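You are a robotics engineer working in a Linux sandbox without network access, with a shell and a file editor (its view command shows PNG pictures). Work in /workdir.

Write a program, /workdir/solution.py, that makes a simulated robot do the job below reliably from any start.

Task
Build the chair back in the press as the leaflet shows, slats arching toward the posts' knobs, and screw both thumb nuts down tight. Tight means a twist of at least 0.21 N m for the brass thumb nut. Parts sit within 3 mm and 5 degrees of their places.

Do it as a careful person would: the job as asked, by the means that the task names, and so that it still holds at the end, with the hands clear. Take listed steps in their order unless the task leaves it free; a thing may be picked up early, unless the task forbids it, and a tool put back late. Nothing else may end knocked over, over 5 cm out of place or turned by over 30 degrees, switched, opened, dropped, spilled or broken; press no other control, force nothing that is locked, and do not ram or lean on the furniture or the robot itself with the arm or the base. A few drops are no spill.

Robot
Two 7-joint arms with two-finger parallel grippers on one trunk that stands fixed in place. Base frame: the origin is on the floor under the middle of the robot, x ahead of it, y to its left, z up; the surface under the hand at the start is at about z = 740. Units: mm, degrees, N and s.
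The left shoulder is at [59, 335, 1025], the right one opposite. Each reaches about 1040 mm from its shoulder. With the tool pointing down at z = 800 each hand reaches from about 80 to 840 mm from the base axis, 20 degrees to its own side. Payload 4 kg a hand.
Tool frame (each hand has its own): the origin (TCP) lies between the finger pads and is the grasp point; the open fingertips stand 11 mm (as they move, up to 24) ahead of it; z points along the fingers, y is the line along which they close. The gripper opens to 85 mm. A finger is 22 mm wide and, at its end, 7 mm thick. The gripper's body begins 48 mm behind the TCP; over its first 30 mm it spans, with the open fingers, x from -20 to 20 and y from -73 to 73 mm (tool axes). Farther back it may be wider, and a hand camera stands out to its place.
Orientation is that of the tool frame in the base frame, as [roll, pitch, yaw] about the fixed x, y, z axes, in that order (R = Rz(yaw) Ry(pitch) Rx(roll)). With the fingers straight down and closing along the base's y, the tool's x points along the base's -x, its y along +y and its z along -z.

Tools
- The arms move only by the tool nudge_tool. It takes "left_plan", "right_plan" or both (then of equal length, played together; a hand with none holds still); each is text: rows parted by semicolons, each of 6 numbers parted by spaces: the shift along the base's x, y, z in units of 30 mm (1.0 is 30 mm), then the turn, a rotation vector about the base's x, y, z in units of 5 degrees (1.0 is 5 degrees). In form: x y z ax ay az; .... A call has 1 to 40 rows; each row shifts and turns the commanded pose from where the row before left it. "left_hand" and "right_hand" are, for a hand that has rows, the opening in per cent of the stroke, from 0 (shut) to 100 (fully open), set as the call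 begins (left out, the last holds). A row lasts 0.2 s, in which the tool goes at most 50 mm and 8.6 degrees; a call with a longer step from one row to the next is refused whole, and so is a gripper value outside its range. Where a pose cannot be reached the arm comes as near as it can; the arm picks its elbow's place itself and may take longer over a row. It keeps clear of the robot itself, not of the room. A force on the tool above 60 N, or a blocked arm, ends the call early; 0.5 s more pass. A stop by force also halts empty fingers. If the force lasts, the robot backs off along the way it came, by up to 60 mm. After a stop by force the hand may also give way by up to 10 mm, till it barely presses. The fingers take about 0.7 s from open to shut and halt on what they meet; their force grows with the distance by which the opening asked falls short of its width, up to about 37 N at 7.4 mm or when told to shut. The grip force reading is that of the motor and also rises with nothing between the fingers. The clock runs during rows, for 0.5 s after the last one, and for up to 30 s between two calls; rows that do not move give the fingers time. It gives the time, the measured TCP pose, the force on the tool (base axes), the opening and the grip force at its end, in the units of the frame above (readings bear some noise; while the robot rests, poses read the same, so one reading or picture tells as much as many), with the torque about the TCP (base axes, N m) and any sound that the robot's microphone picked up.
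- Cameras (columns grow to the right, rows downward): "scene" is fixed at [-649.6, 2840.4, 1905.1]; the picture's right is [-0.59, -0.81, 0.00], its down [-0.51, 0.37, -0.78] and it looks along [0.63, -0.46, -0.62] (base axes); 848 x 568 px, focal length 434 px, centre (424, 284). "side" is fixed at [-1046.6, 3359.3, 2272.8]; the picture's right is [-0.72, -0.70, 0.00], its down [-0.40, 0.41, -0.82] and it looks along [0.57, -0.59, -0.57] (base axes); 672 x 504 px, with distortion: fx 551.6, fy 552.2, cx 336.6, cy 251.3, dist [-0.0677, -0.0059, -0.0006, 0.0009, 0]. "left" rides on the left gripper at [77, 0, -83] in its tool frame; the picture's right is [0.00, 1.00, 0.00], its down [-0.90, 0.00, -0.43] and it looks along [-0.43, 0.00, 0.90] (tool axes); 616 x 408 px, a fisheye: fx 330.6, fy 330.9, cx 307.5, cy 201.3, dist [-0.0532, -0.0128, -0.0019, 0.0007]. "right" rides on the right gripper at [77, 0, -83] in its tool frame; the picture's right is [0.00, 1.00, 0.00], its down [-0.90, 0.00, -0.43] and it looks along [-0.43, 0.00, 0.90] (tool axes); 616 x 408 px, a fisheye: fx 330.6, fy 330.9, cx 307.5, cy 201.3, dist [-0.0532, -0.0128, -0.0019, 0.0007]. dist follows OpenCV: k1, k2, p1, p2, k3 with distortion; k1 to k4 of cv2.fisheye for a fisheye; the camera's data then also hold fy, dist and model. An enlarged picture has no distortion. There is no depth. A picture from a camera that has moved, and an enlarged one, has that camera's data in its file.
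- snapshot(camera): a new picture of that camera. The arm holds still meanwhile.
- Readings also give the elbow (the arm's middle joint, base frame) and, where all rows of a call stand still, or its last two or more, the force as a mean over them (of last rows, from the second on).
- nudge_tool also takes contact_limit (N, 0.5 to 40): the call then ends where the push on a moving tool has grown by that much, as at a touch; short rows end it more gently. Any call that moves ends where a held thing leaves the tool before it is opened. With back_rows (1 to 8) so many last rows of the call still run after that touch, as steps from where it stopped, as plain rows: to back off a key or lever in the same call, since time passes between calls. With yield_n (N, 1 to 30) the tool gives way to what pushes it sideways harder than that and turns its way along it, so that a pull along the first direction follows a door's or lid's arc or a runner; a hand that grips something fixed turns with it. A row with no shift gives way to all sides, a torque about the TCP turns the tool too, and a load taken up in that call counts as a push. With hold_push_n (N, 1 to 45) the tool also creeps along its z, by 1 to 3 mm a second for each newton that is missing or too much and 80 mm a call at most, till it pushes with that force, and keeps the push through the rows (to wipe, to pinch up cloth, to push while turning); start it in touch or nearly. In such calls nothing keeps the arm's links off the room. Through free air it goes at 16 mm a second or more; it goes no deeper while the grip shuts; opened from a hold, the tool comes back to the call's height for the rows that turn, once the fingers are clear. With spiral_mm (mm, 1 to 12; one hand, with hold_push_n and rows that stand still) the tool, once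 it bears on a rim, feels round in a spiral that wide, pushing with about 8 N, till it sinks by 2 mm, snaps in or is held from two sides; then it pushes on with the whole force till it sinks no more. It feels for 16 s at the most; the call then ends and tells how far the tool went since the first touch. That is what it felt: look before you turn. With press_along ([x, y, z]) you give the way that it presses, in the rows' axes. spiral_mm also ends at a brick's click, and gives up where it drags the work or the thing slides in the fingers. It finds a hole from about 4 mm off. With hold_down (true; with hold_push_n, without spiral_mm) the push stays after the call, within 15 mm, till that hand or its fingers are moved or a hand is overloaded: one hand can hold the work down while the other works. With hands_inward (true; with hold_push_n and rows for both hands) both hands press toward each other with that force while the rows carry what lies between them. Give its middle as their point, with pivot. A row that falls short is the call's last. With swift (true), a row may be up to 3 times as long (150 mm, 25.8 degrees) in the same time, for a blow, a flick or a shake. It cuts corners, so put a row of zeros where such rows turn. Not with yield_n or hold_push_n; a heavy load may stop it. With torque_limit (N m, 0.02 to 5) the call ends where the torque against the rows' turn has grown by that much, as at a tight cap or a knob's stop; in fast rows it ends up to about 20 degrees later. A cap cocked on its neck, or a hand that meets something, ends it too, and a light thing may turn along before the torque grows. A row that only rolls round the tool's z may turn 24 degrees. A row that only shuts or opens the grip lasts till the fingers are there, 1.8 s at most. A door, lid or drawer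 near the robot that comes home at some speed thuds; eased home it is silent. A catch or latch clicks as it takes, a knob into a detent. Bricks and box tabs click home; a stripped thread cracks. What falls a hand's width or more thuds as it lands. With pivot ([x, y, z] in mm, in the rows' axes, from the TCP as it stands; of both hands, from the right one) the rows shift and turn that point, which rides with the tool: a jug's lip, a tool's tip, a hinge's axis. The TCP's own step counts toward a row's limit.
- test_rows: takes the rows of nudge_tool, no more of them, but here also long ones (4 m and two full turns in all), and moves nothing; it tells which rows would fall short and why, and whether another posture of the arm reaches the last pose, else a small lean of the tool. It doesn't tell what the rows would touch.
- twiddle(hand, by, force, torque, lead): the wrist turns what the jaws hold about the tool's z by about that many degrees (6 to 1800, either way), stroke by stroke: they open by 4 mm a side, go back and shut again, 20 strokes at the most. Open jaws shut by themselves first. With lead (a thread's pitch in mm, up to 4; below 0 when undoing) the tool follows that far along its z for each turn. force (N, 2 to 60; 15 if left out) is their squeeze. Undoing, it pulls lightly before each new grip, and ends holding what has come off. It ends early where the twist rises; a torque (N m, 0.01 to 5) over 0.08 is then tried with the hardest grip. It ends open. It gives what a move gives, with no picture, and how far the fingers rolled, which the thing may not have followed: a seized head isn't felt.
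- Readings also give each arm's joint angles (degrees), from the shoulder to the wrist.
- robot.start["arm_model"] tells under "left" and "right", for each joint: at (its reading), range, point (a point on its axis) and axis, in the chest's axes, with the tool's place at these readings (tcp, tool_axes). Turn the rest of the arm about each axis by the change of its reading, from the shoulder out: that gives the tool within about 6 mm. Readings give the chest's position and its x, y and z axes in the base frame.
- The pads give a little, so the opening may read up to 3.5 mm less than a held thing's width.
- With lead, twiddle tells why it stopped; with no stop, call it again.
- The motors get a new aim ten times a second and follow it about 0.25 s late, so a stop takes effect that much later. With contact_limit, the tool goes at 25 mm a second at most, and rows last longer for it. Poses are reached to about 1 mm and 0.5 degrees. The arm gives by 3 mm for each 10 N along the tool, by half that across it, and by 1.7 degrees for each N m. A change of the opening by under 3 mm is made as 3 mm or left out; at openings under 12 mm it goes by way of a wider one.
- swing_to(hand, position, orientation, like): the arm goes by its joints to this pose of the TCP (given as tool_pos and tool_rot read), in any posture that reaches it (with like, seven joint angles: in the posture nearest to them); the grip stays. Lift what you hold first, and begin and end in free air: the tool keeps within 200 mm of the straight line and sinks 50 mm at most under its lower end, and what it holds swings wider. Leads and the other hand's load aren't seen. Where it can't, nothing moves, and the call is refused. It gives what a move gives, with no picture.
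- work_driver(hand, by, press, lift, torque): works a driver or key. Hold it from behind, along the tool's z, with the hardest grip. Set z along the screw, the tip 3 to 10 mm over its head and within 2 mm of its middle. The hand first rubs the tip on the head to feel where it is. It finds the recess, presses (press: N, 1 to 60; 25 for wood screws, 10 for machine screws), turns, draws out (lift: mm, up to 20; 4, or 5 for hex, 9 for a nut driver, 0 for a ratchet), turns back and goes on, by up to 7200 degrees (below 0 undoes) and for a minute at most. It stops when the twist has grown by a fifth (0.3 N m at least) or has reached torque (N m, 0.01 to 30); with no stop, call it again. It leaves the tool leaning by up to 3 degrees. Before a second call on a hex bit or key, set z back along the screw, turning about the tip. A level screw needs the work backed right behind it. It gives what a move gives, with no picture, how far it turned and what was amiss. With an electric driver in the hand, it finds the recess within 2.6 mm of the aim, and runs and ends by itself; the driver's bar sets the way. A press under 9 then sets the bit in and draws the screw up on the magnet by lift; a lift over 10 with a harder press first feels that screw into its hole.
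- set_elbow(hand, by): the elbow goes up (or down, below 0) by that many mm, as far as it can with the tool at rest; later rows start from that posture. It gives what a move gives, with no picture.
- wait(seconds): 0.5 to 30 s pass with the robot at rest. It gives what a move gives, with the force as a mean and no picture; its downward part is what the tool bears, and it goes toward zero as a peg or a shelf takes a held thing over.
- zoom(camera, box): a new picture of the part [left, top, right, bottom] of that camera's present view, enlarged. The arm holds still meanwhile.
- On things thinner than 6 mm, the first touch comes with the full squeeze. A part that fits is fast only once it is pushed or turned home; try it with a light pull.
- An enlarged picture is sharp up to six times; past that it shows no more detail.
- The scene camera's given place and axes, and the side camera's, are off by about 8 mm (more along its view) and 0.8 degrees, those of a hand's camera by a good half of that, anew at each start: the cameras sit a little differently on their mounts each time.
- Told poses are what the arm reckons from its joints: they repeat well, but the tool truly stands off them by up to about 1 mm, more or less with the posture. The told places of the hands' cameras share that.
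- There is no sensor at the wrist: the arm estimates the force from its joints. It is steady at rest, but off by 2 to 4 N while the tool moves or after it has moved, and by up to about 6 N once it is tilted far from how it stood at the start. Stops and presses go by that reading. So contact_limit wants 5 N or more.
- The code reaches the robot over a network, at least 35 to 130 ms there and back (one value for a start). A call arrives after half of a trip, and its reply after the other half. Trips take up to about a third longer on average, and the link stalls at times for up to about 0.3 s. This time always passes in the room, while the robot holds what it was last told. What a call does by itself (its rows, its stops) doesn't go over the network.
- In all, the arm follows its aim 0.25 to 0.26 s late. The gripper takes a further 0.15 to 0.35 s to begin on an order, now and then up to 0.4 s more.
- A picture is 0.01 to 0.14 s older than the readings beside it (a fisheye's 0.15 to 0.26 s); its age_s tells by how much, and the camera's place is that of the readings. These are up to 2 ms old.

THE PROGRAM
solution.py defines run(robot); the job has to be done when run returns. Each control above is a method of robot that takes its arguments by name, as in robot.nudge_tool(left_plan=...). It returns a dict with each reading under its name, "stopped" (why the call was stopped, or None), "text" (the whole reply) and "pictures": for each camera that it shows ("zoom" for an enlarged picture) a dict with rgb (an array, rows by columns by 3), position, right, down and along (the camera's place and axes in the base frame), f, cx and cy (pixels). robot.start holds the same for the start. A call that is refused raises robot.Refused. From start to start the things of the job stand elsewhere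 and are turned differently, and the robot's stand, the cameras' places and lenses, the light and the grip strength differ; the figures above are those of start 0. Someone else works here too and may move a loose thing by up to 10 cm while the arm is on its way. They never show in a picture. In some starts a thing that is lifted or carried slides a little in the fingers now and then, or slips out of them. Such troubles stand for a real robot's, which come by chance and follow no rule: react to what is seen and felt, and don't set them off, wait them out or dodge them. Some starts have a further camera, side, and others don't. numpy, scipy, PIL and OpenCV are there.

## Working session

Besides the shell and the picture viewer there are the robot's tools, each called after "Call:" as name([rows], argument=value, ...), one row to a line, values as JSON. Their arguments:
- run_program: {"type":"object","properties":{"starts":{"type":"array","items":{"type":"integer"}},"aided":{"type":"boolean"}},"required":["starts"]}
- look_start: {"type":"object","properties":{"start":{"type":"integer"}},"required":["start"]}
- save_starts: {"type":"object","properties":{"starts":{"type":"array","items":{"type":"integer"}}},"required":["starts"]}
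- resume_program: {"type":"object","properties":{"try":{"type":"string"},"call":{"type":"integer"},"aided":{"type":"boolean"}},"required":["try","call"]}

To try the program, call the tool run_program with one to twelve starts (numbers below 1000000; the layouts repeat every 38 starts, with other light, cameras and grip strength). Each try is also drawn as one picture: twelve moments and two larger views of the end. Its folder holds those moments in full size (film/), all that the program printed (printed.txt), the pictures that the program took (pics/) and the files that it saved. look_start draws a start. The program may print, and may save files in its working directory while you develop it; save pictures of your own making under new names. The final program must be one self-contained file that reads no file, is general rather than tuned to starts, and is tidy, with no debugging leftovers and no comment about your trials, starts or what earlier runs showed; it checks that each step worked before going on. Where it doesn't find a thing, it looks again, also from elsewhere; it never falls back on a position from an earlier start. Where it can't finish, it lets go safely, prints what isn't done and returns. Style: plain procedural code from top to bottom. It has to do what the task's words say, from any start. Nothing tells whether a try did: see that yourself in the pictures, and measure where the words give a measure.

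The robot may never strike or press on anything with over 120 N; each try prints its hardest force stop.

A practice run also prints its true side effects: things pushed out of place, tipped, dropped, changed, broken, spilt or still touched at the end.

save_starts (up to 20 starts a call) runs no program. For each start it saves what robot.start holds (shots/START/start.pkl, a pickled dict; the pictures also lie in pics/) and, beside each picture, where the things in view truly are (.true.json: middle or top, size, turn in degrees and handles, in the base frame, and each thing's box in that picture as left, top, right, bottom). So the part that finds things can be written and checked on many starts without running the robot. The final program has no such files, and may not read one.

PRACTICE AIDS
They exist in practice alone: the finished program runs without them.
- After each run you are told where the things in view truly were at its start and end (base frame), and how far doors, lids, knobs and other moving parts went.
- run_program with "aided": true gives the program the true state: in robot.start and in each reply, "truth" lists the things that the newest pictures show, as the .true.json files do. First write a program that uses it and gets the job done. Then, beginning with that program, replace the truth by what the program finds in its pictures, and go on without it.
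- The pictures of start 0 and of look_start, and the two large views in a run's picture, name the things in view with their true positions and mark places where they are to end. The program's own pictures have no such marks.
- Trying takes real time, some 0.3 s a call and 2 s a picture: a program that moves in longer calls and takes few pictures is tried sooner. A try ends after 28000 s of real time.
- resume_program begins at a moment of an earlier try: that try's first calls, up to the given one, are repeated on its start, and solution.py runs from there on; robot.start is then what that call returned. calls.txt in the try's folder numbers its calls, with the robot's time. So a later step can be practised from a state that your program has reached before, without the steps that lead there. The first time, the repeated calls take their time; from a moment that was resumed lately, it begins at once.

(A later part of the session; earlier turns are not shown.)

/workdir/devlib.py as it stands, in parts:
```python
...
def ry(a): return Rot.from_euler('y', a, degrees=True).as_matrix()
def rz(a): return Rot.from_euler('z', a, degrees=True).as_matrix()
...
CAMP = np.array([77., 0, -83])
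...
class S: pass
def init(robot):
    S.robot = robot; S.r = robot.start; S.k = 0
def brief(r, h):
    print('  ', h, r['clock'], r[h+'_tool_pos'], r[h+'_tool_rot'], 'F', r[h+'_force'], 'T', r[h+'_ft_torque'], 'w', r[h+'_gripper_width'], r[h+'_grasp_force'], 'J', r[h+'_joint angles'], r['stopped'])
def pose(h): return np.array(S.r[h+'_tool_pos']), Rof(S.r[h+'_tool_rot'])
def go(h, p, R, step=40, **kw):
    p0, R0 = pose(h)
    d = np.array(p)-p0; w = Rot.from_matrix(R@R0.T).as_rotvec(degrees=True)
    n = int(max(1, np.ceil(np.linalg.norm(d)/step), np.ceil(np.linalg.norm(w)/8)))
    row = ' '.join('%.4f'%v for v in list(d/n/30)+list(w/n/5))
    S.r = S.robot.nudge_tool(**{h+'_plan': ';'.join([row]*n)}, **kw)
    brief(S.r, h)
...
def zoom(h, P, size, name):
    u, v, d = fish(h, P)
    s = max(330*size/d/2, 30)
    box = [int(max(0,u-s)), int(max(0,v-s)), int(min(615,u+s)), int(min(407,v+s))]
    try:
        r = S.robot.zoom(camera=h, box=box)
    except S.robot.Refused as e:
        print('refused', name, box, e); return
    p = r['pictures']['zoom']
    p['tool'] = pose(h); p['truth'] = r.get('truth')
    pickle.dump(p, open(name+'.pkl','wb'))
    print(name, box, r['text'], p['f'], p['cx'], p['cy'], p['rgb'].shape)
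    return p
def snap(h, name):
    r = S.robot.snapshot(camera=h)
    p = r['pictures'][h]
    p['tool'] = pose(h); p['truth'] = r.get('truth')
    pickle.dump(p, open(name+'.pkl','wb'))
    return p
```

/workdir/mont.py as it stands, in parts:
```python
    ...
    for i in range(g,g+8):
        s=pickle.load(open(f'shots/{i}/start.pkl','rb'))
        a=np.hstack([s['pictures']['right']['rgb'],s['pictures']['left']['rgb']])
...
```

```bash
cd /workdir; cat > mm.py <<'E'
import sys,pickle,cv2,numpy as np,glob,os
# usage: mm.py run cols scale names...
d=glob.glob(f'runs/{int(sys.argv[1]):03d}_*')[0] if sys.argv[1].isdigit() else sys.argv[1]
cols=int(sys.argv[2]); sc=float(sys.argv[3]); ims=[]
for n in sys.argv[4:]:
    fs=sorted(glob.glob(f'{d}/{n}.pkl'))
    if fs: L=[(os.path.basename(f)[:-4],pickle.load(open(f,'rb'))['rgb'][...,::-1]) for f in fs]
    else: L=[(os.path.basename(f)[:-4],cv2.imread(f)) for f in sorted(glob.glob(f'{d}/pics/{n}*.png')+glob.glob(f'{d}/{n}.png')+glob.glob(f'{d}/{n}.jpg'))]
    for nm,a in L:
        a=np.ascontiguousarray(a[::-1,::-1])
        g=float(os.environ.get('G',1)); a=(255*(a/255.)**g).astype(np.uint8)
        c=np.zeros((616,616,3),np.uint8); s=616/max(a.shape[:2]); a=cv2.resize(a,None,fx=s,fy=s) if s!=1 else a
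        c[:a.shape[0],:a.shape[1]]=a[:616,:616]
        c=cv2.resize(c,None,fx=sc,fy=sc,interpolation=cv2.INTER_AREA if sc<1 else cv2.INTER_CUBIC)
        cv2.putText(c,nm,(5,18),0,.6,(0,0,255),2); ims.append(c)
while len(ims)%cols: ims.append(ims[0]*0)
cv2.imwrite('v/a.png',np.vstack([np.hstack(ims[i:i+cols]) for i in range(0,len(ims),cols)]))
E
G=0.6 python3 mm.py 4 3 1 'leaf?'; cp v/a.png v/b.png; G=.8 python3 mm.py 4 3 1 pr0 pr1 wash pr2 pr3 nut0; cp v/a.png v/c.png;  python3 mm.py 4 3 1 po0 po1 po2 po3 sad0 rack0
```

```text
(no output)
```

View /workdir/v/b.png

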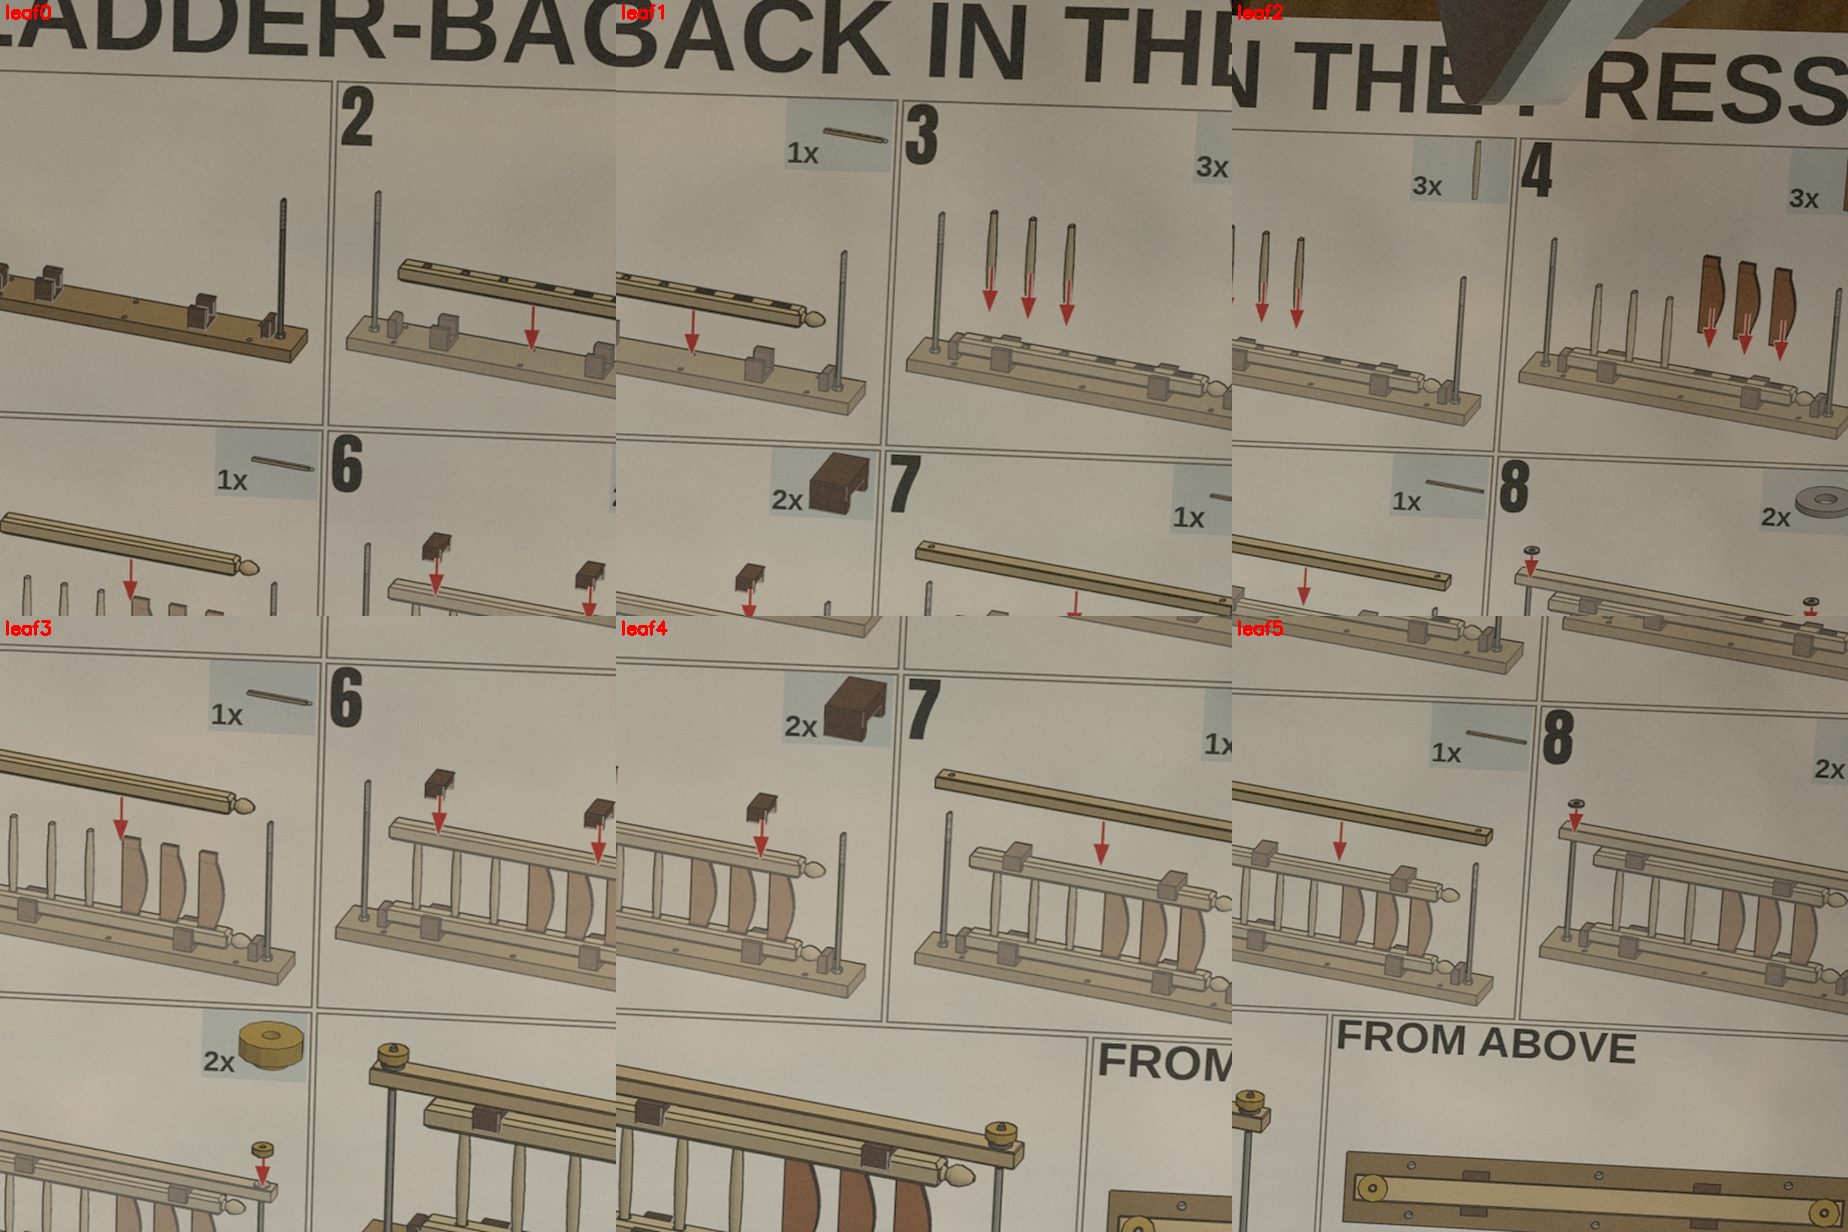

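View /workdir/v/c.png

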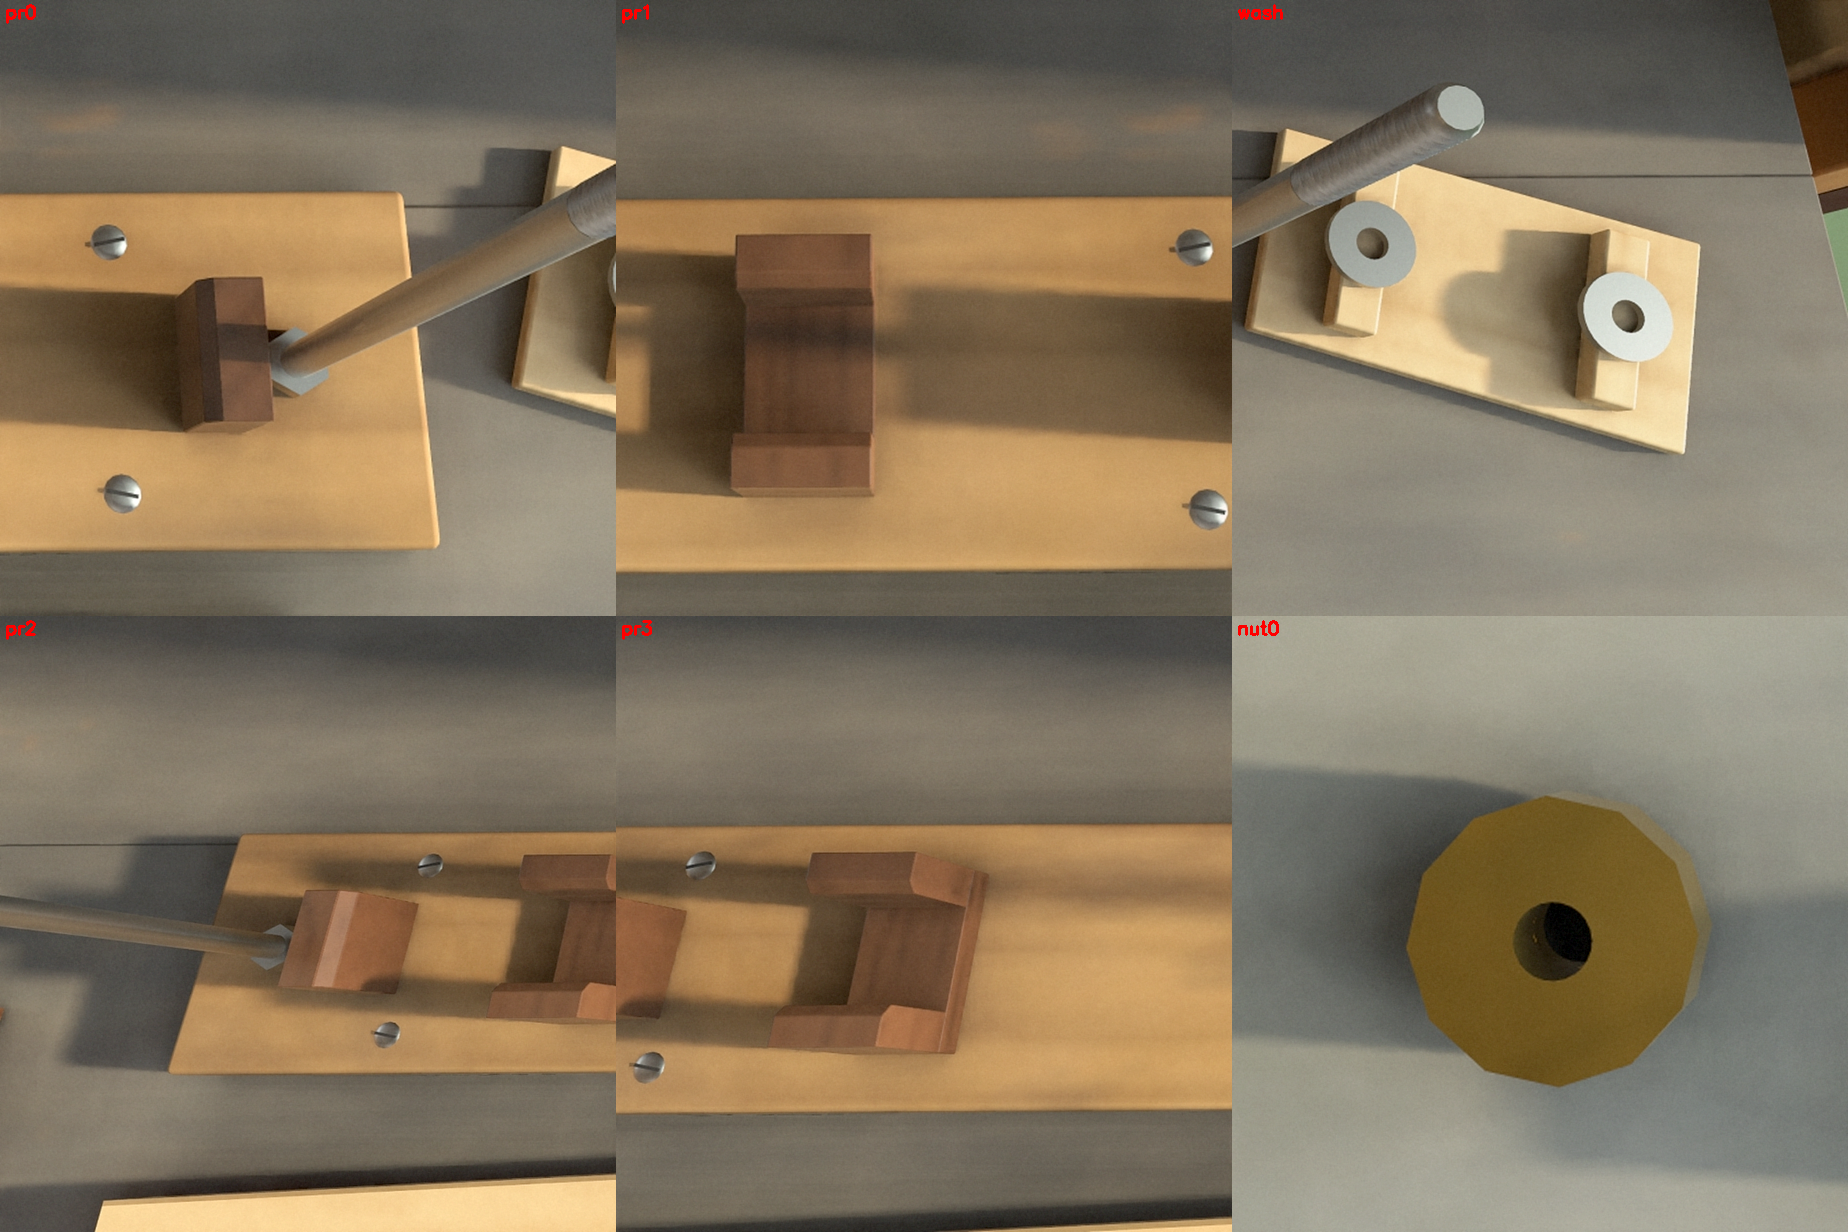

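View /workdir/v/a.png

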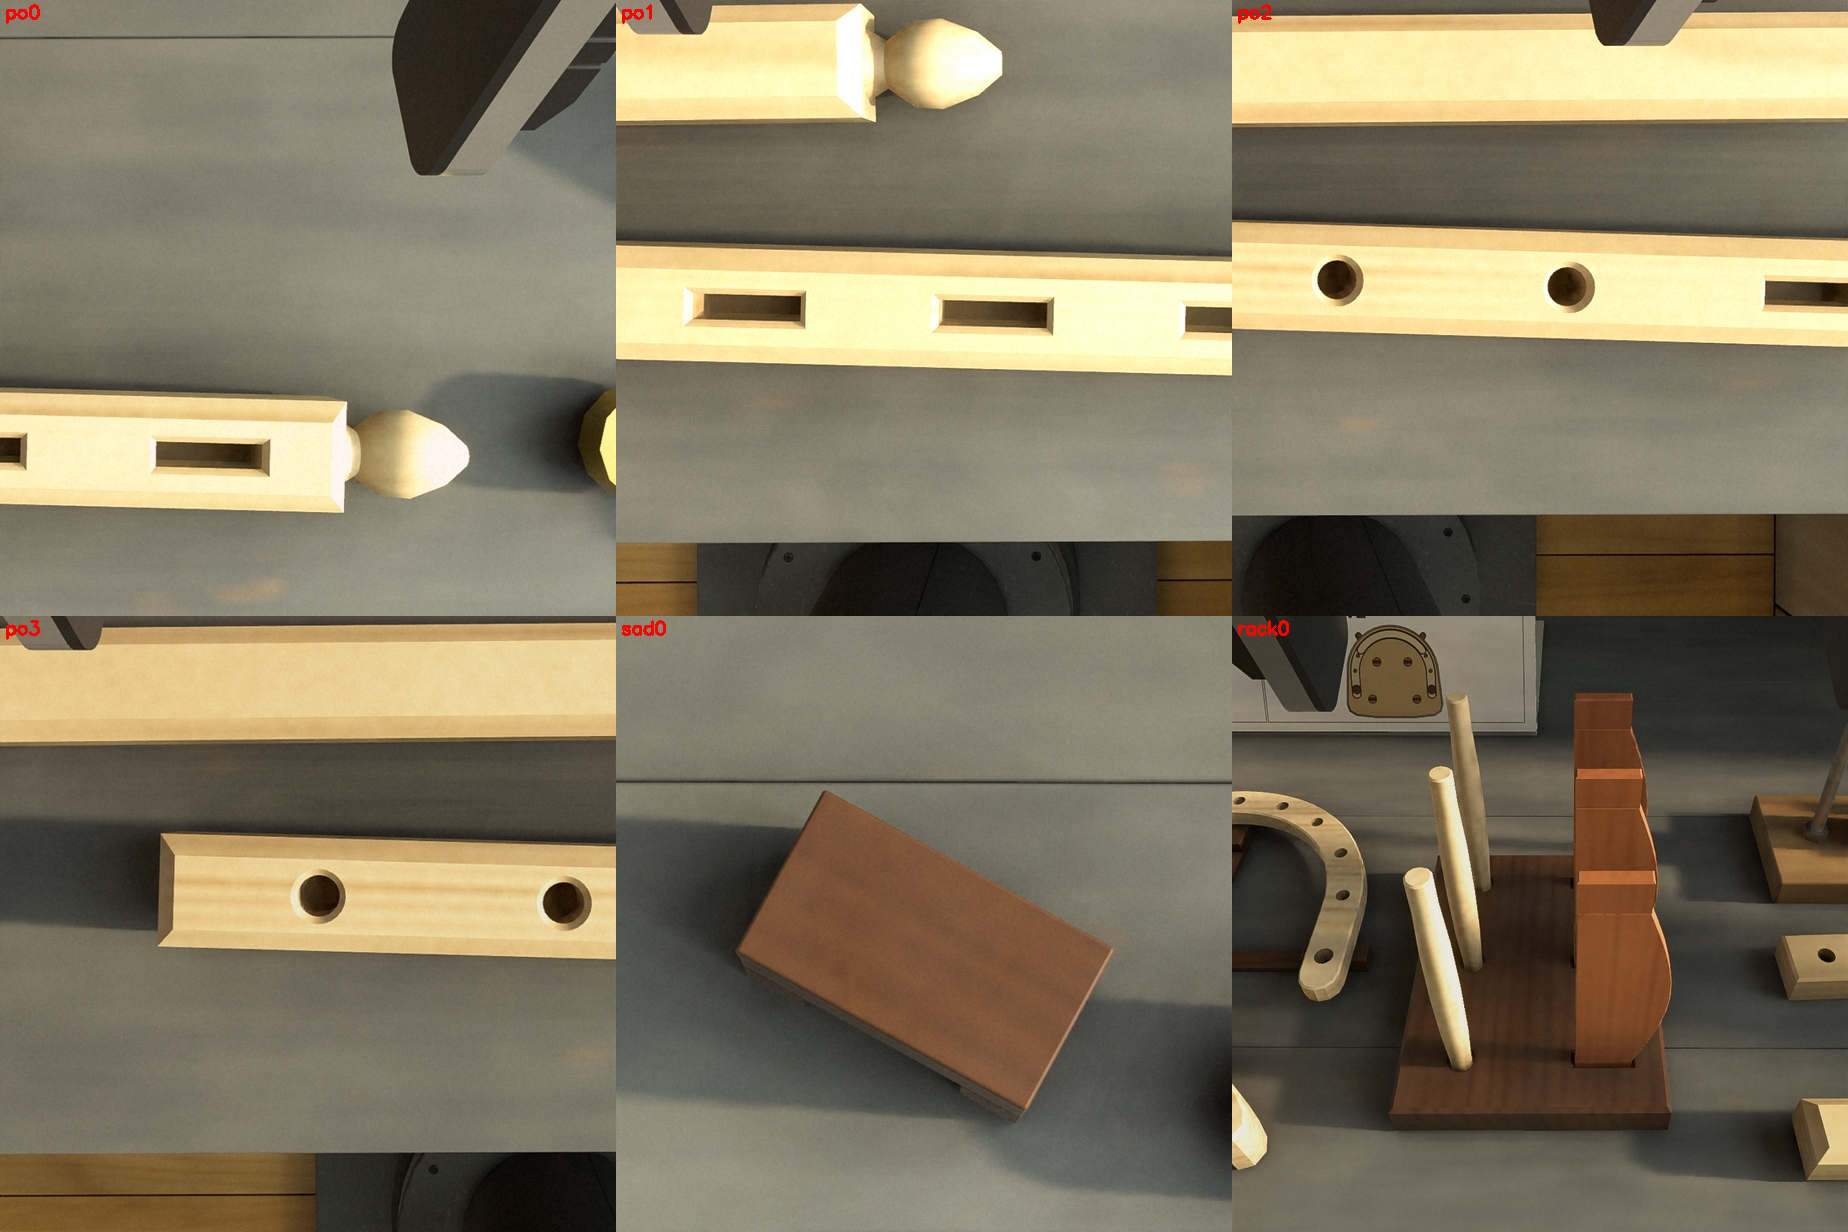

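```bash
cd /workdir; cat > vis.py <<'E'
import numpy as np, cv2, pickle, json, glob
def proj(p, P):
    P=np.asarray(P,float)
    M=np.array([p['right'],p['down'],p['along']])
    c=(P-p['position'])@M.T
    if p.get('model')=='fisheye':
        r=np.hypot(c[...,0],c[...,1]); t=np.arctan2(r,c[...,2]); k=p['dist']
        td=t*(1+k[0]*t**2+k[1]*t**4+k[2]*t**6+k[3]*t**8); s=td/np.maximum(r,1e-9)
        return np.stack([p['cx']+p['f']*s*c[...,0],p['cy']+p['fy']*s*c[...,1]],-1)
    return np.stack([p['cx']+p['f']*c[...,0]/c[...,2],p['cy']+p['f']*c[...,1]/c[...,2]],-1)
def ortho(p,x0,x1,y0,y1,z,res,grid=None):
    # rows: x descending, cols: y descending (as the robot sees it)
    xs=np.arange(x1,x0,-res); ys=np.arange(y1,y0,-res)
    X,Y=np.meshgrid(xs,ys,indexing='ij')
    uv=proj(p,np.stack([X,Y,np.full_like(X,z)],-1)).astype(np.float32)
    im=cv2.remap(np.ascontiguousarray(p['rgb']),uv[...,0],uv[...,1],cv2.INTER_CUBIC)
    if grid:
        for x in np.arange(np.ceil(x0/grid)*grid,x1,grid):
            r=int(round((x1-x)/res)); im[r:r+1,::4]=(255,0,0); cv2.putText(im,'%d'%x,(0,r),0,.4,(255,255,0),1)
        for y in np.arange(np.ceil(y0/grid)*grid,y1,grid):
            c=int(round((y1-y)/res)); im[::4,c:c+1]=(255,0,0); cv2.putText(im,'%d'%y,(c,10),0,.4,(255,255,0),1)
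    return im
def truth(i):
    th={}
    for f in glob.glob(f'/workdir/shots/{i}/pics/*.true.json'):
        for t in json.load(open(f))['things']: th[(t['name'],tuple(t['centre']))]=t
    return [th[k] for k in sorted(th)]
E
python3 - <<'E'
from vis import *
for i in range(38):
    print(i,[int(t['yaw']) for t in truth(i) if 'slat' in t['name']],end='; ')
ims=[]
for i in [1,4,7,11,15,18,23,25,26,20,33,5]:
    s=pickle.load(open(f'shots/{i}/start.pkl','rb'))
    a=ortho(s['pictures']['right'],400.,950.,-600.,500.,760.,1.8,100)
    cv2.putText(a,str(i),(25,45),0,1,(255,0,0),2); ims.append(a)
cv2.imwrite('v/a.png',np.vstack([np.hstack(ims[k:k+3]) for k in range(0,12,3)])[...,::-1])
E
```

```text
0 [-90, -90, -90]; 1 [-105, -105, -105]; 2 [-93, -93, -93]; 3 [-68, -68, -68]; 4 [-120, -120, -120]; 5 [-88, -88, -88]; 6 [-69, -69, -69]; 7 [-99, -99, -99]; 8 [-60, -60, -60]; 9 [-84, -84, -84]; 10 [-73, -73, -73]; 11 [-84, -84, -84]; 12 [-83, -83, -83]; 13 [-73, -73, -73]; 14 [-89, -89, -89]; 15 [-111, -111, -111]; 16 [-99, -99, -99]; 17 [-82, -82, -82]; 18 [-95, -95, -95]; 19 [-124, -124, -124]; 20 [-108, -108, -108]; 21 [-122, -122, -122]; 22 [-80, -80, -80]; 23 [-112, -112, -112]; 24 [-106, -106, -106]; 25 [-63, -63, -63]; 26 [-78, -78, -78]; 27 [-66, -66, -66]; 28 [-75, -75, -75]; 29 [-82, -82, -82]; 30 [-109, -109, -109]; 31 [-103, -103, -103]; 32 [-111, -111, -111]; 33 [-91, -91, -91]; 34 [-89, -89, -89]; 35 [-89, -89, -89]; 36 [-58, -58, -58]; 37 [-79, -79, -79]; 
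```

View /workdir/v/a.png

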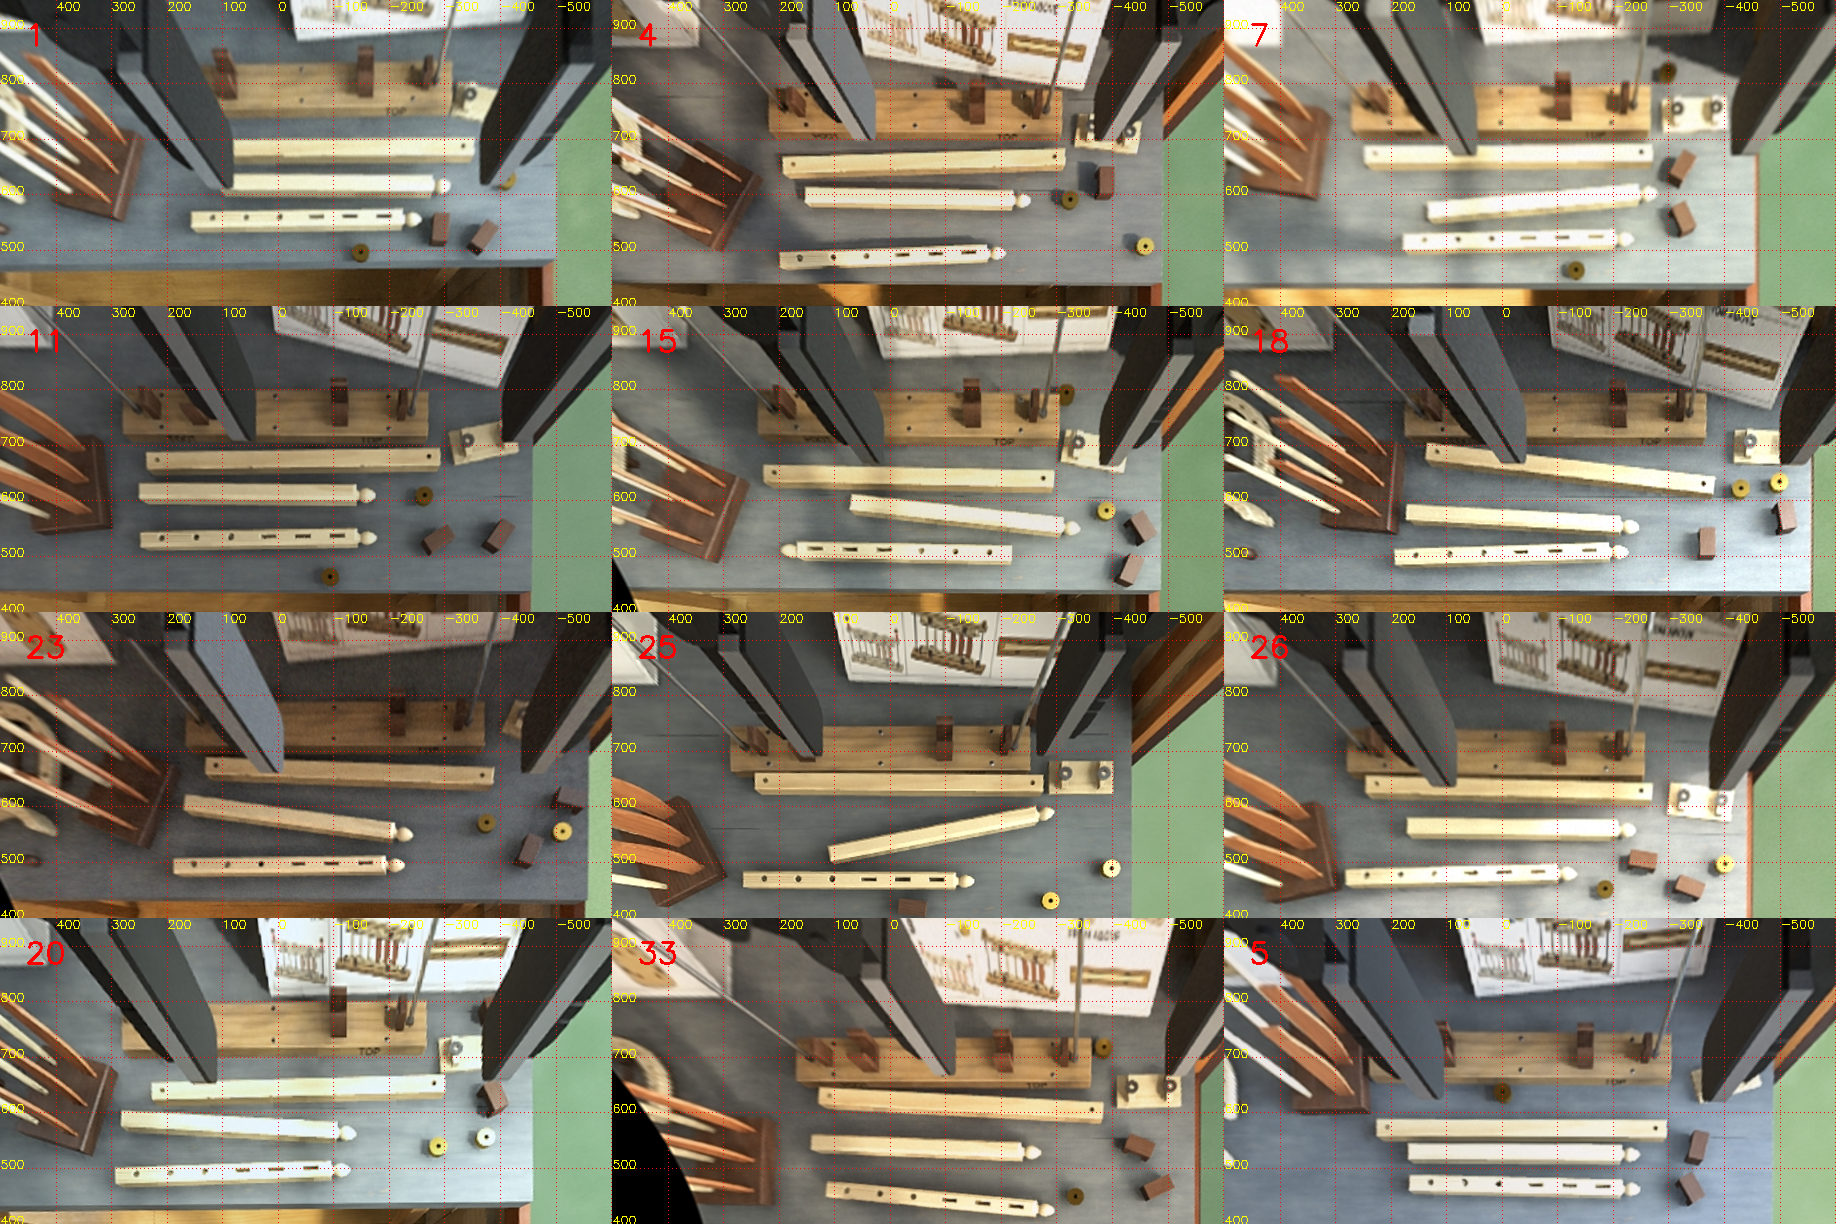

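```bash
cd /workdir; python3 - <<'E'
from vis import *
L=lambda n: pickle.load(open(f'runs/004_start0/{n}.pkl','rb'))
r=.2
rows=[np.hstack([ortho(L('po3'),335.,385.,80.,190.,768.,r,10),ortho(L('po2'),335.,385.,-30.,80.,768.,r,10)]),
np.hstack([ortho(L('po1'),335.,385.,-150.,-40.,768.,r,10),ortho(L('po0'),335.,385.,-255.,-145.,768.,r,10)]),
np.hstack([ortho(L('pr1'),550.,660.,-180.,-70.,760.,r,10),ortho(L('pr0'),550.,660.,-290.,-180.,760.,r,10)])]
cv2.imwrite('v/a.png',np.vstack(rows)[...,::-1])
E
```

```text
(no output)
```

View /workdir/v/a.png

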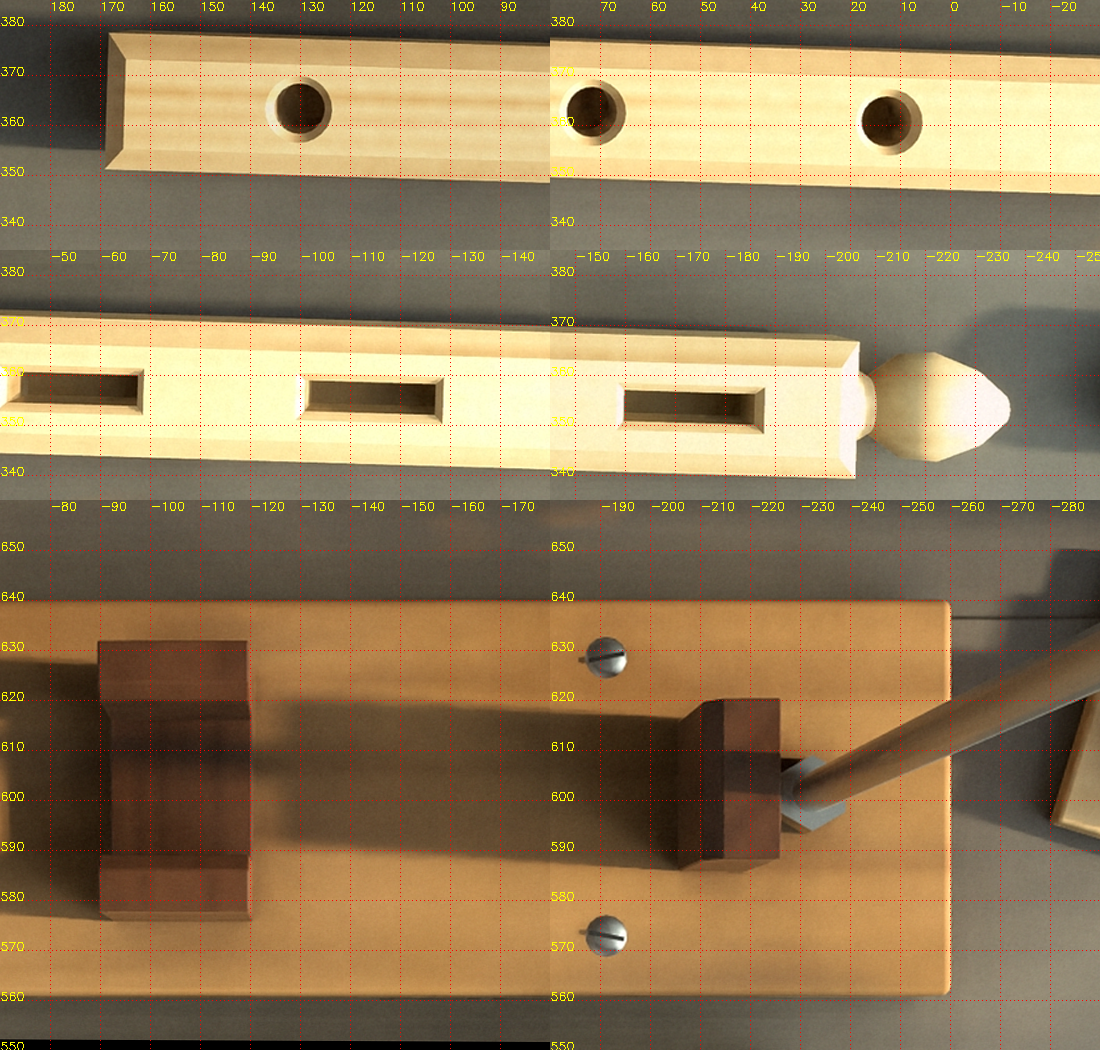

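```bash
cd /workdir; cat >> devlib.py <<'E'
def aim(az, pitch, roll=0):
    return rz(az) @ ry(-pitch) @ np.diag([1., -1, -1]) @ rz(roll)
def rpy(R): return [float(v) for v in Rot.from_matrix(R).as_euler('xyz', degrees=True)]
def swing(h, p, R, like=None):
    kw = {} if like is None else {'like': like}
    try:
        S.r = S.robot.swing_to(hand=h, position=[float(v) for v in p], orientation=rpy(R), **kw)
        brief(S.r, h)
    except S.robot.Refused as e:
        print('swing refused', e)
def eye(h, c, R, **kw):
    go(h, np.array(c, float) - R @ CAMP, R, **kw)
def grip(h, w, n=5):
    S.r = S.robot.nudge_tool(**{h+'_plan': ';'.join(['0 0 0 0 0 0']*n), h+'_hand': w})
    brief(S.r, h)
E
sed -i 's/a=np.ascontiguousarray(a\[::-1,::-1\])/a=np.ascontiguousarray(a[::-1,::-1] if os.environ.get("R") else a)/' mm.py
cat > exp.py <<'E'
import time
def run(robot):
    init(robot)
    swing('left', [450, 330, 1150], aim(0,20))
    swing('right', [450, -200, 1150], aim(0,20))
    snap('left','L_ov'); snap('right','R_ov')
    # the other gripper
    go('left', [560, 60, 1130], aim(0,60))
    go('right', [480, -190, 1150], aim(90,90))
    zoom('right',[500,60,1170],330,'grip_side')
    grip('left', 0)
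    go('left', [560, 60, 1130], aim(0,60,-90))
    zoom('right',[520,60,1150],250,'grip_top0')
    grip('left', 40)
    zoom('right',[520,60,1150],250,'grip_top40')
    go('left', [450, 330, 1150], aim(0,20))
    go('right', [450, -200, 1100], aim(0,40))
    # press from several places
    k=0
    for c,az,pi,tg in [([600,-110,1090],0,25,[[600,-104,770],[600,-225,770],[600,-229,990],[600,0,760]]),
                    ([420,-160,930],0,70,[[600,-104,770],[600,-225,770],[600,-229,965],[610,-350,750]]),
                    ([560,20,930],-80,60,[[600,-104,770],[600,-225,770]]),
                    ([600,-40,950],80,55,[[600,140,770],[600,240,770]]),
                    ([420,140,930],20,70,[[600,140,770],[600,240,770],[600,251,965],[521,260,760]]),
                    ]:
        go('right', pose('right')[0]*[1,1,0]+[0,0,1040], pose('right')[1])
        R=aim(az,pi); p=np.array(c)-R@CAMP
        go('right',[p[0],p[1],1040],R)
        eye('right', c, R)
        for t in tg:
            zoom('right', t, 110, 'P%02d'%k); k+=1
    go('right', pose('right')[0]*[1,1,0]+[0,0,1040], pose('right')[1])
    go('right', [430,-200,1040], aim(-30,50))
    eye('right',[380,-250,880],aim(-60,50))
    zoom('right',[436,-351,752],90,'sad0'); zoom('right',[341,-377,752],90,'sad1');  zoom('right',[414,-417,747],60,'nut')
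    go('right', [400,100,1000], aim(60,70))
    eye('right',[330,200,900],aim(50,85))
    zoom('right',[451,400,818],170,'rk0'); zoom('right',[451,382,870],70,'rk1'); zoom('right',[451,382,770],70,'rk2'); zoom('right',[450,454,870],70,'rk3'); zoom('right',[450,454,770],70,'rk4')
E
cat devlib.py exp.py > solution.py
```

```text
(no output)
```

Call:
run_program(starts=[0])

```text
start 0: the program ran to its end; ended at 94 s after 58 calls; force stops 0; side effects: none; picture: runs/005_start0/film.png
truly, at the start (base frame, mm): ash chair post middle [361.0, -34.0, 754.0], turned -92.0 degrees; ash chair post middle [419.0, 93.0, 754.0], turned -89.0 degrees; short oak rung middle [450.0, 454.0, 818.0], turned -90.0 degrees; short oak rung middle [505.0, 454.0, 818.0], turned -90.0 degrees; short oak rung middle [560.0, 454.0, 818.0], turned -90.0 degrees; arched cherry slat middle [451.0, 382.0, 818.0], turned -90.0 degrees; arched cherry slat middle [506.0, 382.0, 818.0], turned -90.0 degrees; arched cherry slat middle [561.0, 382.0, 818.0], turned -90.0 degrees; walnut saddle block middle [436.0, -351.0, 752.0], turned -29.0 degrees; walnut saddle block middle [341.0, -377.0, 752.0], turned -174.0 degrees; press bar middle [521.0, 27.0, 750.0], turned -88.0 degrees; steel washer middle [621.0, -319.0, 756.0], turned -107.0 degrees; steel washer middle [601.0, -386.0, 756.0], turned -107.0 degrees; brass thumb nut middle [357.0, -292.0, 747.0], turned -87.0 degrees; brass thumb nut middle [414.0, -417.0, 747.0], turned -67.0 degrees
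truly, at the end (base frame, mm): ash chair post middle [361.0, -34.0, 754.0], turned -92.0 degrees; ash chair post middle [419.0, 93.0, 754.0], turned -89.0 degrees; short oak rung middle [450.0, 454.0, 818.0], turned -90.0 degrees; short oak rung middle [505.0, 454.0, 818.0], turned -90.0 degrees; short oak rung middle [560.0, 454.0, 818.0], turned -90.0 degrees; arched cherry slat middle [451.0, 382.0, 818.0], turned -90.0 degrees; arched cherry slat middle [506.0, 382.0, 818.0], turned -90.0 degrees; arched cherry slat middle [561.0, 382.0, 818.0], turned -90.0 degrees; walnut saddle block middle [436.0, -351.0, 752.0], turned -29.0 degrees; walnut saddle block middle [341.0, -377.0, 752.0], turned -174.0 degrees; press bar middle [521.0, 27.0, 750.0], turned -88.0 degrees; steel washer middle [621.0, -319.0, 756.0], turned -107.0 degrees; steel washer middle [601.0, -386.0, 756.0], turned -107.0 degrees; brass thumb nut middle [357.0, -291.0, 747.0], turned -87.0 degrees; brass thumb nut middle [414.0, -417.0, 747.0], turned -67.0 degrees; parts block middle [505.0, 421.0, 751.0], turned -90.0 degrees
55.1, 79.9] F [1.3, -3.5, -0.2] T [0.58, 0.31, 0.14] w 85.1 0.1 J [-143.9, -44.3, -123.2, 85.6, 89.6, -91.3, -65.5] None
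   right 76.8 [491.2, 129.2, 1039.7] [177.9, -67.6, 32.0] F [1.6, -4.0, 0.1] T [0.17, 0.09, 0.43] w 85.1 0.1 J [-82.2, -36.6, -120.5, 116.7, -0.3, -21.0, -32.7] None
   right 80.2 [469.1, 157.7, 830.2] [179.0, -70.3, 21.1] F [2.5, -4.3, -0.5] T [0.26, 0.25, 0.53] w 85.1 0.1 J [-87.1, -65.2, -142.8, 111.1, -47.8, -38.6, -16.4] None
P12 [317, 117, 467, 267] 3.58 times; it has an f, cx and cy of its own 1184.5 -34.1 347.5 (616, 616, 3)
P13 [196, 92, 335, 231] 4.07 times; it has an f, cx and cy of its own 1346.5 498.5 488.6 (616, 616, 3)
refused P14 [151, 0, 321, -5] -5 is not a number from 0 to 408
P15 [115, 156, 272, 313] 3.06 times; it has an f, cx and cy of its own 1010.1 725.0 178.5 (616, 616, 3)
   right 82.9 [468.8, 156.5, 1038.9] [178.9, -70.3, 21.2] F [1.6, -3.2, -0.2] T [0.09, 0.47, 0.4] w 85.1 0.0 J [-85.1, -35.6, -140.1, 109.9, -68.1, -28.6, 27.5] None
   right 85.3 [430.2, -200.1, 1039.4] [-179.7, -49.9, -30.3] F [1.2, -0.5, 1.1] T [-0.07, 0.58, -0.23] w 85.1 0.1 J [-89.4, -11.1, -135.6, 121.4, -125.2, -52.7, 66.7] None
   right 87.4 [385.7, -262.1, 769.3] [179.1, -50.3, -59.3] F [0.2, 1.9, 9.1] T [-0.12, 0.31, -0.6] w 85.5 0.9 J [-104.4, -58.8, -143.1, 124.6, -143.2, -26.9, 35.0] None
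sad0 [223, 17, 394, 187] 3.02 times; it has an f, cx and cy of its own 999.1 304.0 659.1 (616, 616, 3)
sad1 [404, 68, 563, 228] 2.15 times; it has an f, cx and cy of its own 710.0 -215.3 485.8 (616, 616, 3)
nut [344, 13, 435, 104] 4.61 times; it has an f, cx and cy of its own 1525.2 -146.7 1082.6 (616, 616, 3)
   right 90.9 [394.1, -73.6, 887.9] [-168.3, -59.5, -8.1] F [1.9, -2.6, -0.5] T [-0.14, 0.34, 0.13] w 85.1 0.1 J [-88.9, -41.1, -148.7, 144.9, -51.0, -44.4, -22.6] None
   right 93.4 [378.8, 257.5, 815.4] [176.8, -85.0, 53.0] F [0.7, -5.0, -1.5] T [0.14, 0.27, 0.14] w 85.1 0.0 J [-88.3, -77.5, -148.1, 112.5, -26.7, -75.7, -30.8] None
rk0 [145, 24, 371, 250] 2.18 times; it has an f, cx and cy of its own 720.0 456.3 497.1 (616, 616, 3)
rk1 [217, 19, 321, 123] 4.54 times; it has an f, cx and cy of its own 1500.3 516.3 979.1 (616, 616, 3)
rk2 [229, 157, 319, 247] 6.65 times; it has an f, cx and cy of its own 2199.0 538.7 303.4 (616, 616, 3)
rk3 [180, 24, 261, 106] 5.26 times; it has an f, cx and cy of its own 1738.7 845.0 1137.8 (616, 616, 3)
rk4 [192, 135, 266, 209] 6.95 times; it has an f, cx and cy of its own 2297.9 882.2 525.5 (616, 616, 3)
```

```bash
cd /workdir; grep -v times runs/005*/printed.txt | cut -c1-220 | sed 's/F .* J/J/'
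```

```text
   left 8.2 [450.1, 329.9, 1149.9] [179.9, -20.0, 0.2] J [-20.5, -3.8, -18.3, 94.3, -2.0, 69.4, 2.2] None
   right 15.4 [449.3, -200.1, 1149.9] [179.8, -19.9, -0.1] J [-88.6, -29.6, -69.5, 89.6, -33.4, 81.1, 16.2] None
   left 18.9 [560.1, 61.3, 1129.9] [-179.8, -60.0, 0.0] J [23.4, 13.7, -31.4, 107.1, 81.3, 50.2, -103.6] None
   right 22.7 [472.6, -193.1, 1150.1] [-148.2, -70.8, 38.2] J [-49.2, 17.0, -30.7, 113.5, -69.4, 75.8, 115.4] stopped in row 12 (right hand): the arm was blocked (upper
   left 26.1 [559.0, 59.7, 1130.3] [-179.8, -60.0, 0.0] J [23.6, 13.7, -31.4, 107.0, 81.2, 50.4, -103.6] None
   left 32.6 [560.6, 59.9, 1130.0] [119.9, 0.0, 90.1] J [108.7, 29.8, 86.9, 109.5, 8.6, 15.5, -134.9] None
   left 34.8 [560.6, 59.4, 1130.1] [119.9, 0.0, 90.1] J [108.7, 29.8, 86.8, 109.5, 8.7, 15.5, -134.9] None
   left 38.7 [450.1, 330.3, 1149.8] [179.9, -20.1, -0.1] J [142.2, 6.2, 151.4, 95.9, -6.5, 69.8, 10.1] None
   right 41.7 [449.8, -200.0, 1100.0] [-179.9, -40.1, -0.1] J [-66.6, -36.1, -55.4, 117.0, -45.5, 48.8, 25.9] None
   right 42.7 [449.9, -199.9, 1040.5] [-179.8, -40.0, -0.1] J [-68.9, -34.2, -64.3, 125.6, -52.5, 37.0, 31.4] None
   right 44.8 [565.1, -109.6, 1040.1] [179.8, -25.1, 0.0] J [-105.4, -43.1, -92.5, 88.5, -48.6, 64.9, 13.8] None
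   right 45.7 [565.0, -110.0, 982.1] [179.8, -25.1, 0.1] J [-106.1, -46.0, -96.6, 95.2, -53.6, 57.5, 17.9] None
   right 47.6 [564.9, -109.6, 1039.4] [179.8, -25.1, 0.1] J [-105.4, -43.0, -92.7, 88.5, -48.6, 64.8, 13.8] None
   right 50.6 [471.4, -160.4, 1040.5] [-179.9, -69.9, 0.2] J [-85.0, -85.9, -49.2, 144.4, -111.2, 68.4, 59.2] None
   right 51.3 [472.2, -160.8, 1033.1] [179.9, -69.7, 0.3] J [-84.9, -86.2, -50.8, 144.9, -112.6, 67.8, 59.6] None
   right 52.3 [472.3, -160.6, 1040.2] [-179.9, -69.7, 0.2] J [-84.7, -85.0, -49.9, 144.2, -111.4, 67.7, 59.7] None
   right 56.7 [557.3, -25.5, 1040.1] [-179.0, -61.1, -74.0] J [-118.0, -77.8, -76.2, 21.8, -32.9, 117.6, -86.2] None
   right 61.4 [563.9, -15.8, 846.6] [-179.4, -59.7, -79.4] J [-127.7, -87.7, -147.8, 9.5, 19.3, 117.0, -115.7] None
   right 62.6 [563.1, -19.5, 913.9] [-179.0, -59.3, -79.6] J [-125.6, -80.9, -137.6, 14.9, 12.1, 116.7, -110.6] None
   right 67.5 [604.4, -16.1, 1039.8] [179.8, -55.0, 80.3] J [-143.6, -44.5, -122.5, 85.3, 89.4, -91.9, -65.6] None
   right 69.3 [604.8, -17.1, 839.8] [179.8, -55.3, 80.0] J [-147.5, -62.7, -131.2, 93.7, 76.3, -88.1, -43.4] None
   right 71.9 [604.9, -17.3, 1038.8] [179.8, -55.1, 79.9] J [-143.9, -44.3, -123.2, 85.6, 89.6, -91.3, -65.5] None
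   right 76.8 [491.2, 129.2, 1039.7] [177.9, -67.6, 32.0] J [-82.2, -36.6, -120.5, 116.7, -0.3, -21.0, -32.7] None
   right 80.2 [469.1, 157.7, 830.2] [179.0, -70.3, 21.1] J [-87.1, -65.2, -142.8, 111.1, -47.8, -38.6, -16.4] None
refused P14 [151, 0, 321, -5] -5 is not a number from 0 to 408
   right 82.9 [468.8, 156.5, 1038.9] [178.9, -70.3, 21.2] J [-85.1, -35.6, -140.1, 109.9, -68.1, -28.6, 27.5] None
   right 85.3 [430.2, -200.1, 1039.4] [-179.7, -49.9, -30.3] J [-89.4, -11.1, -135.6, 121.4, -125.2, -52.7, 66.7] None
   right 87.4 [385.7, -262.1, 769.3] [179.1, -50.3, -59.3] J [-104.4, -58.8, -143.1, 124.6, -143.2, -26.9, 35.0] None
   right 90.9 [394.1, -73.6, 887.9] [-168.3, -59.5, -8.1] J [-88.9, -41.1, -148.7, 144.9, -51.0, -44.4, -22.6] None
   right 93.4 [378.8, 257.5, 815.4] [176.8, -85.0, 53.0] J [-88.3, -77.5, -148.1, 112.5, -26.7, -75.7, -30.8] None
```

```bash
cd /workdir; G=.75 python3 mm.py 5 4 .75 L_ov R_ov grip_side grip_top0 grip_top40 P00 P01 P02 P04 P05 P08 P10; cp v/a.png v/b.png; G=.75 python3 mm.py 5 4 .75 P09 P11 P12 P13 P15 sad0 sad1 nut rk0 rk1 rk2 rk3
```

```text
(no output)
```

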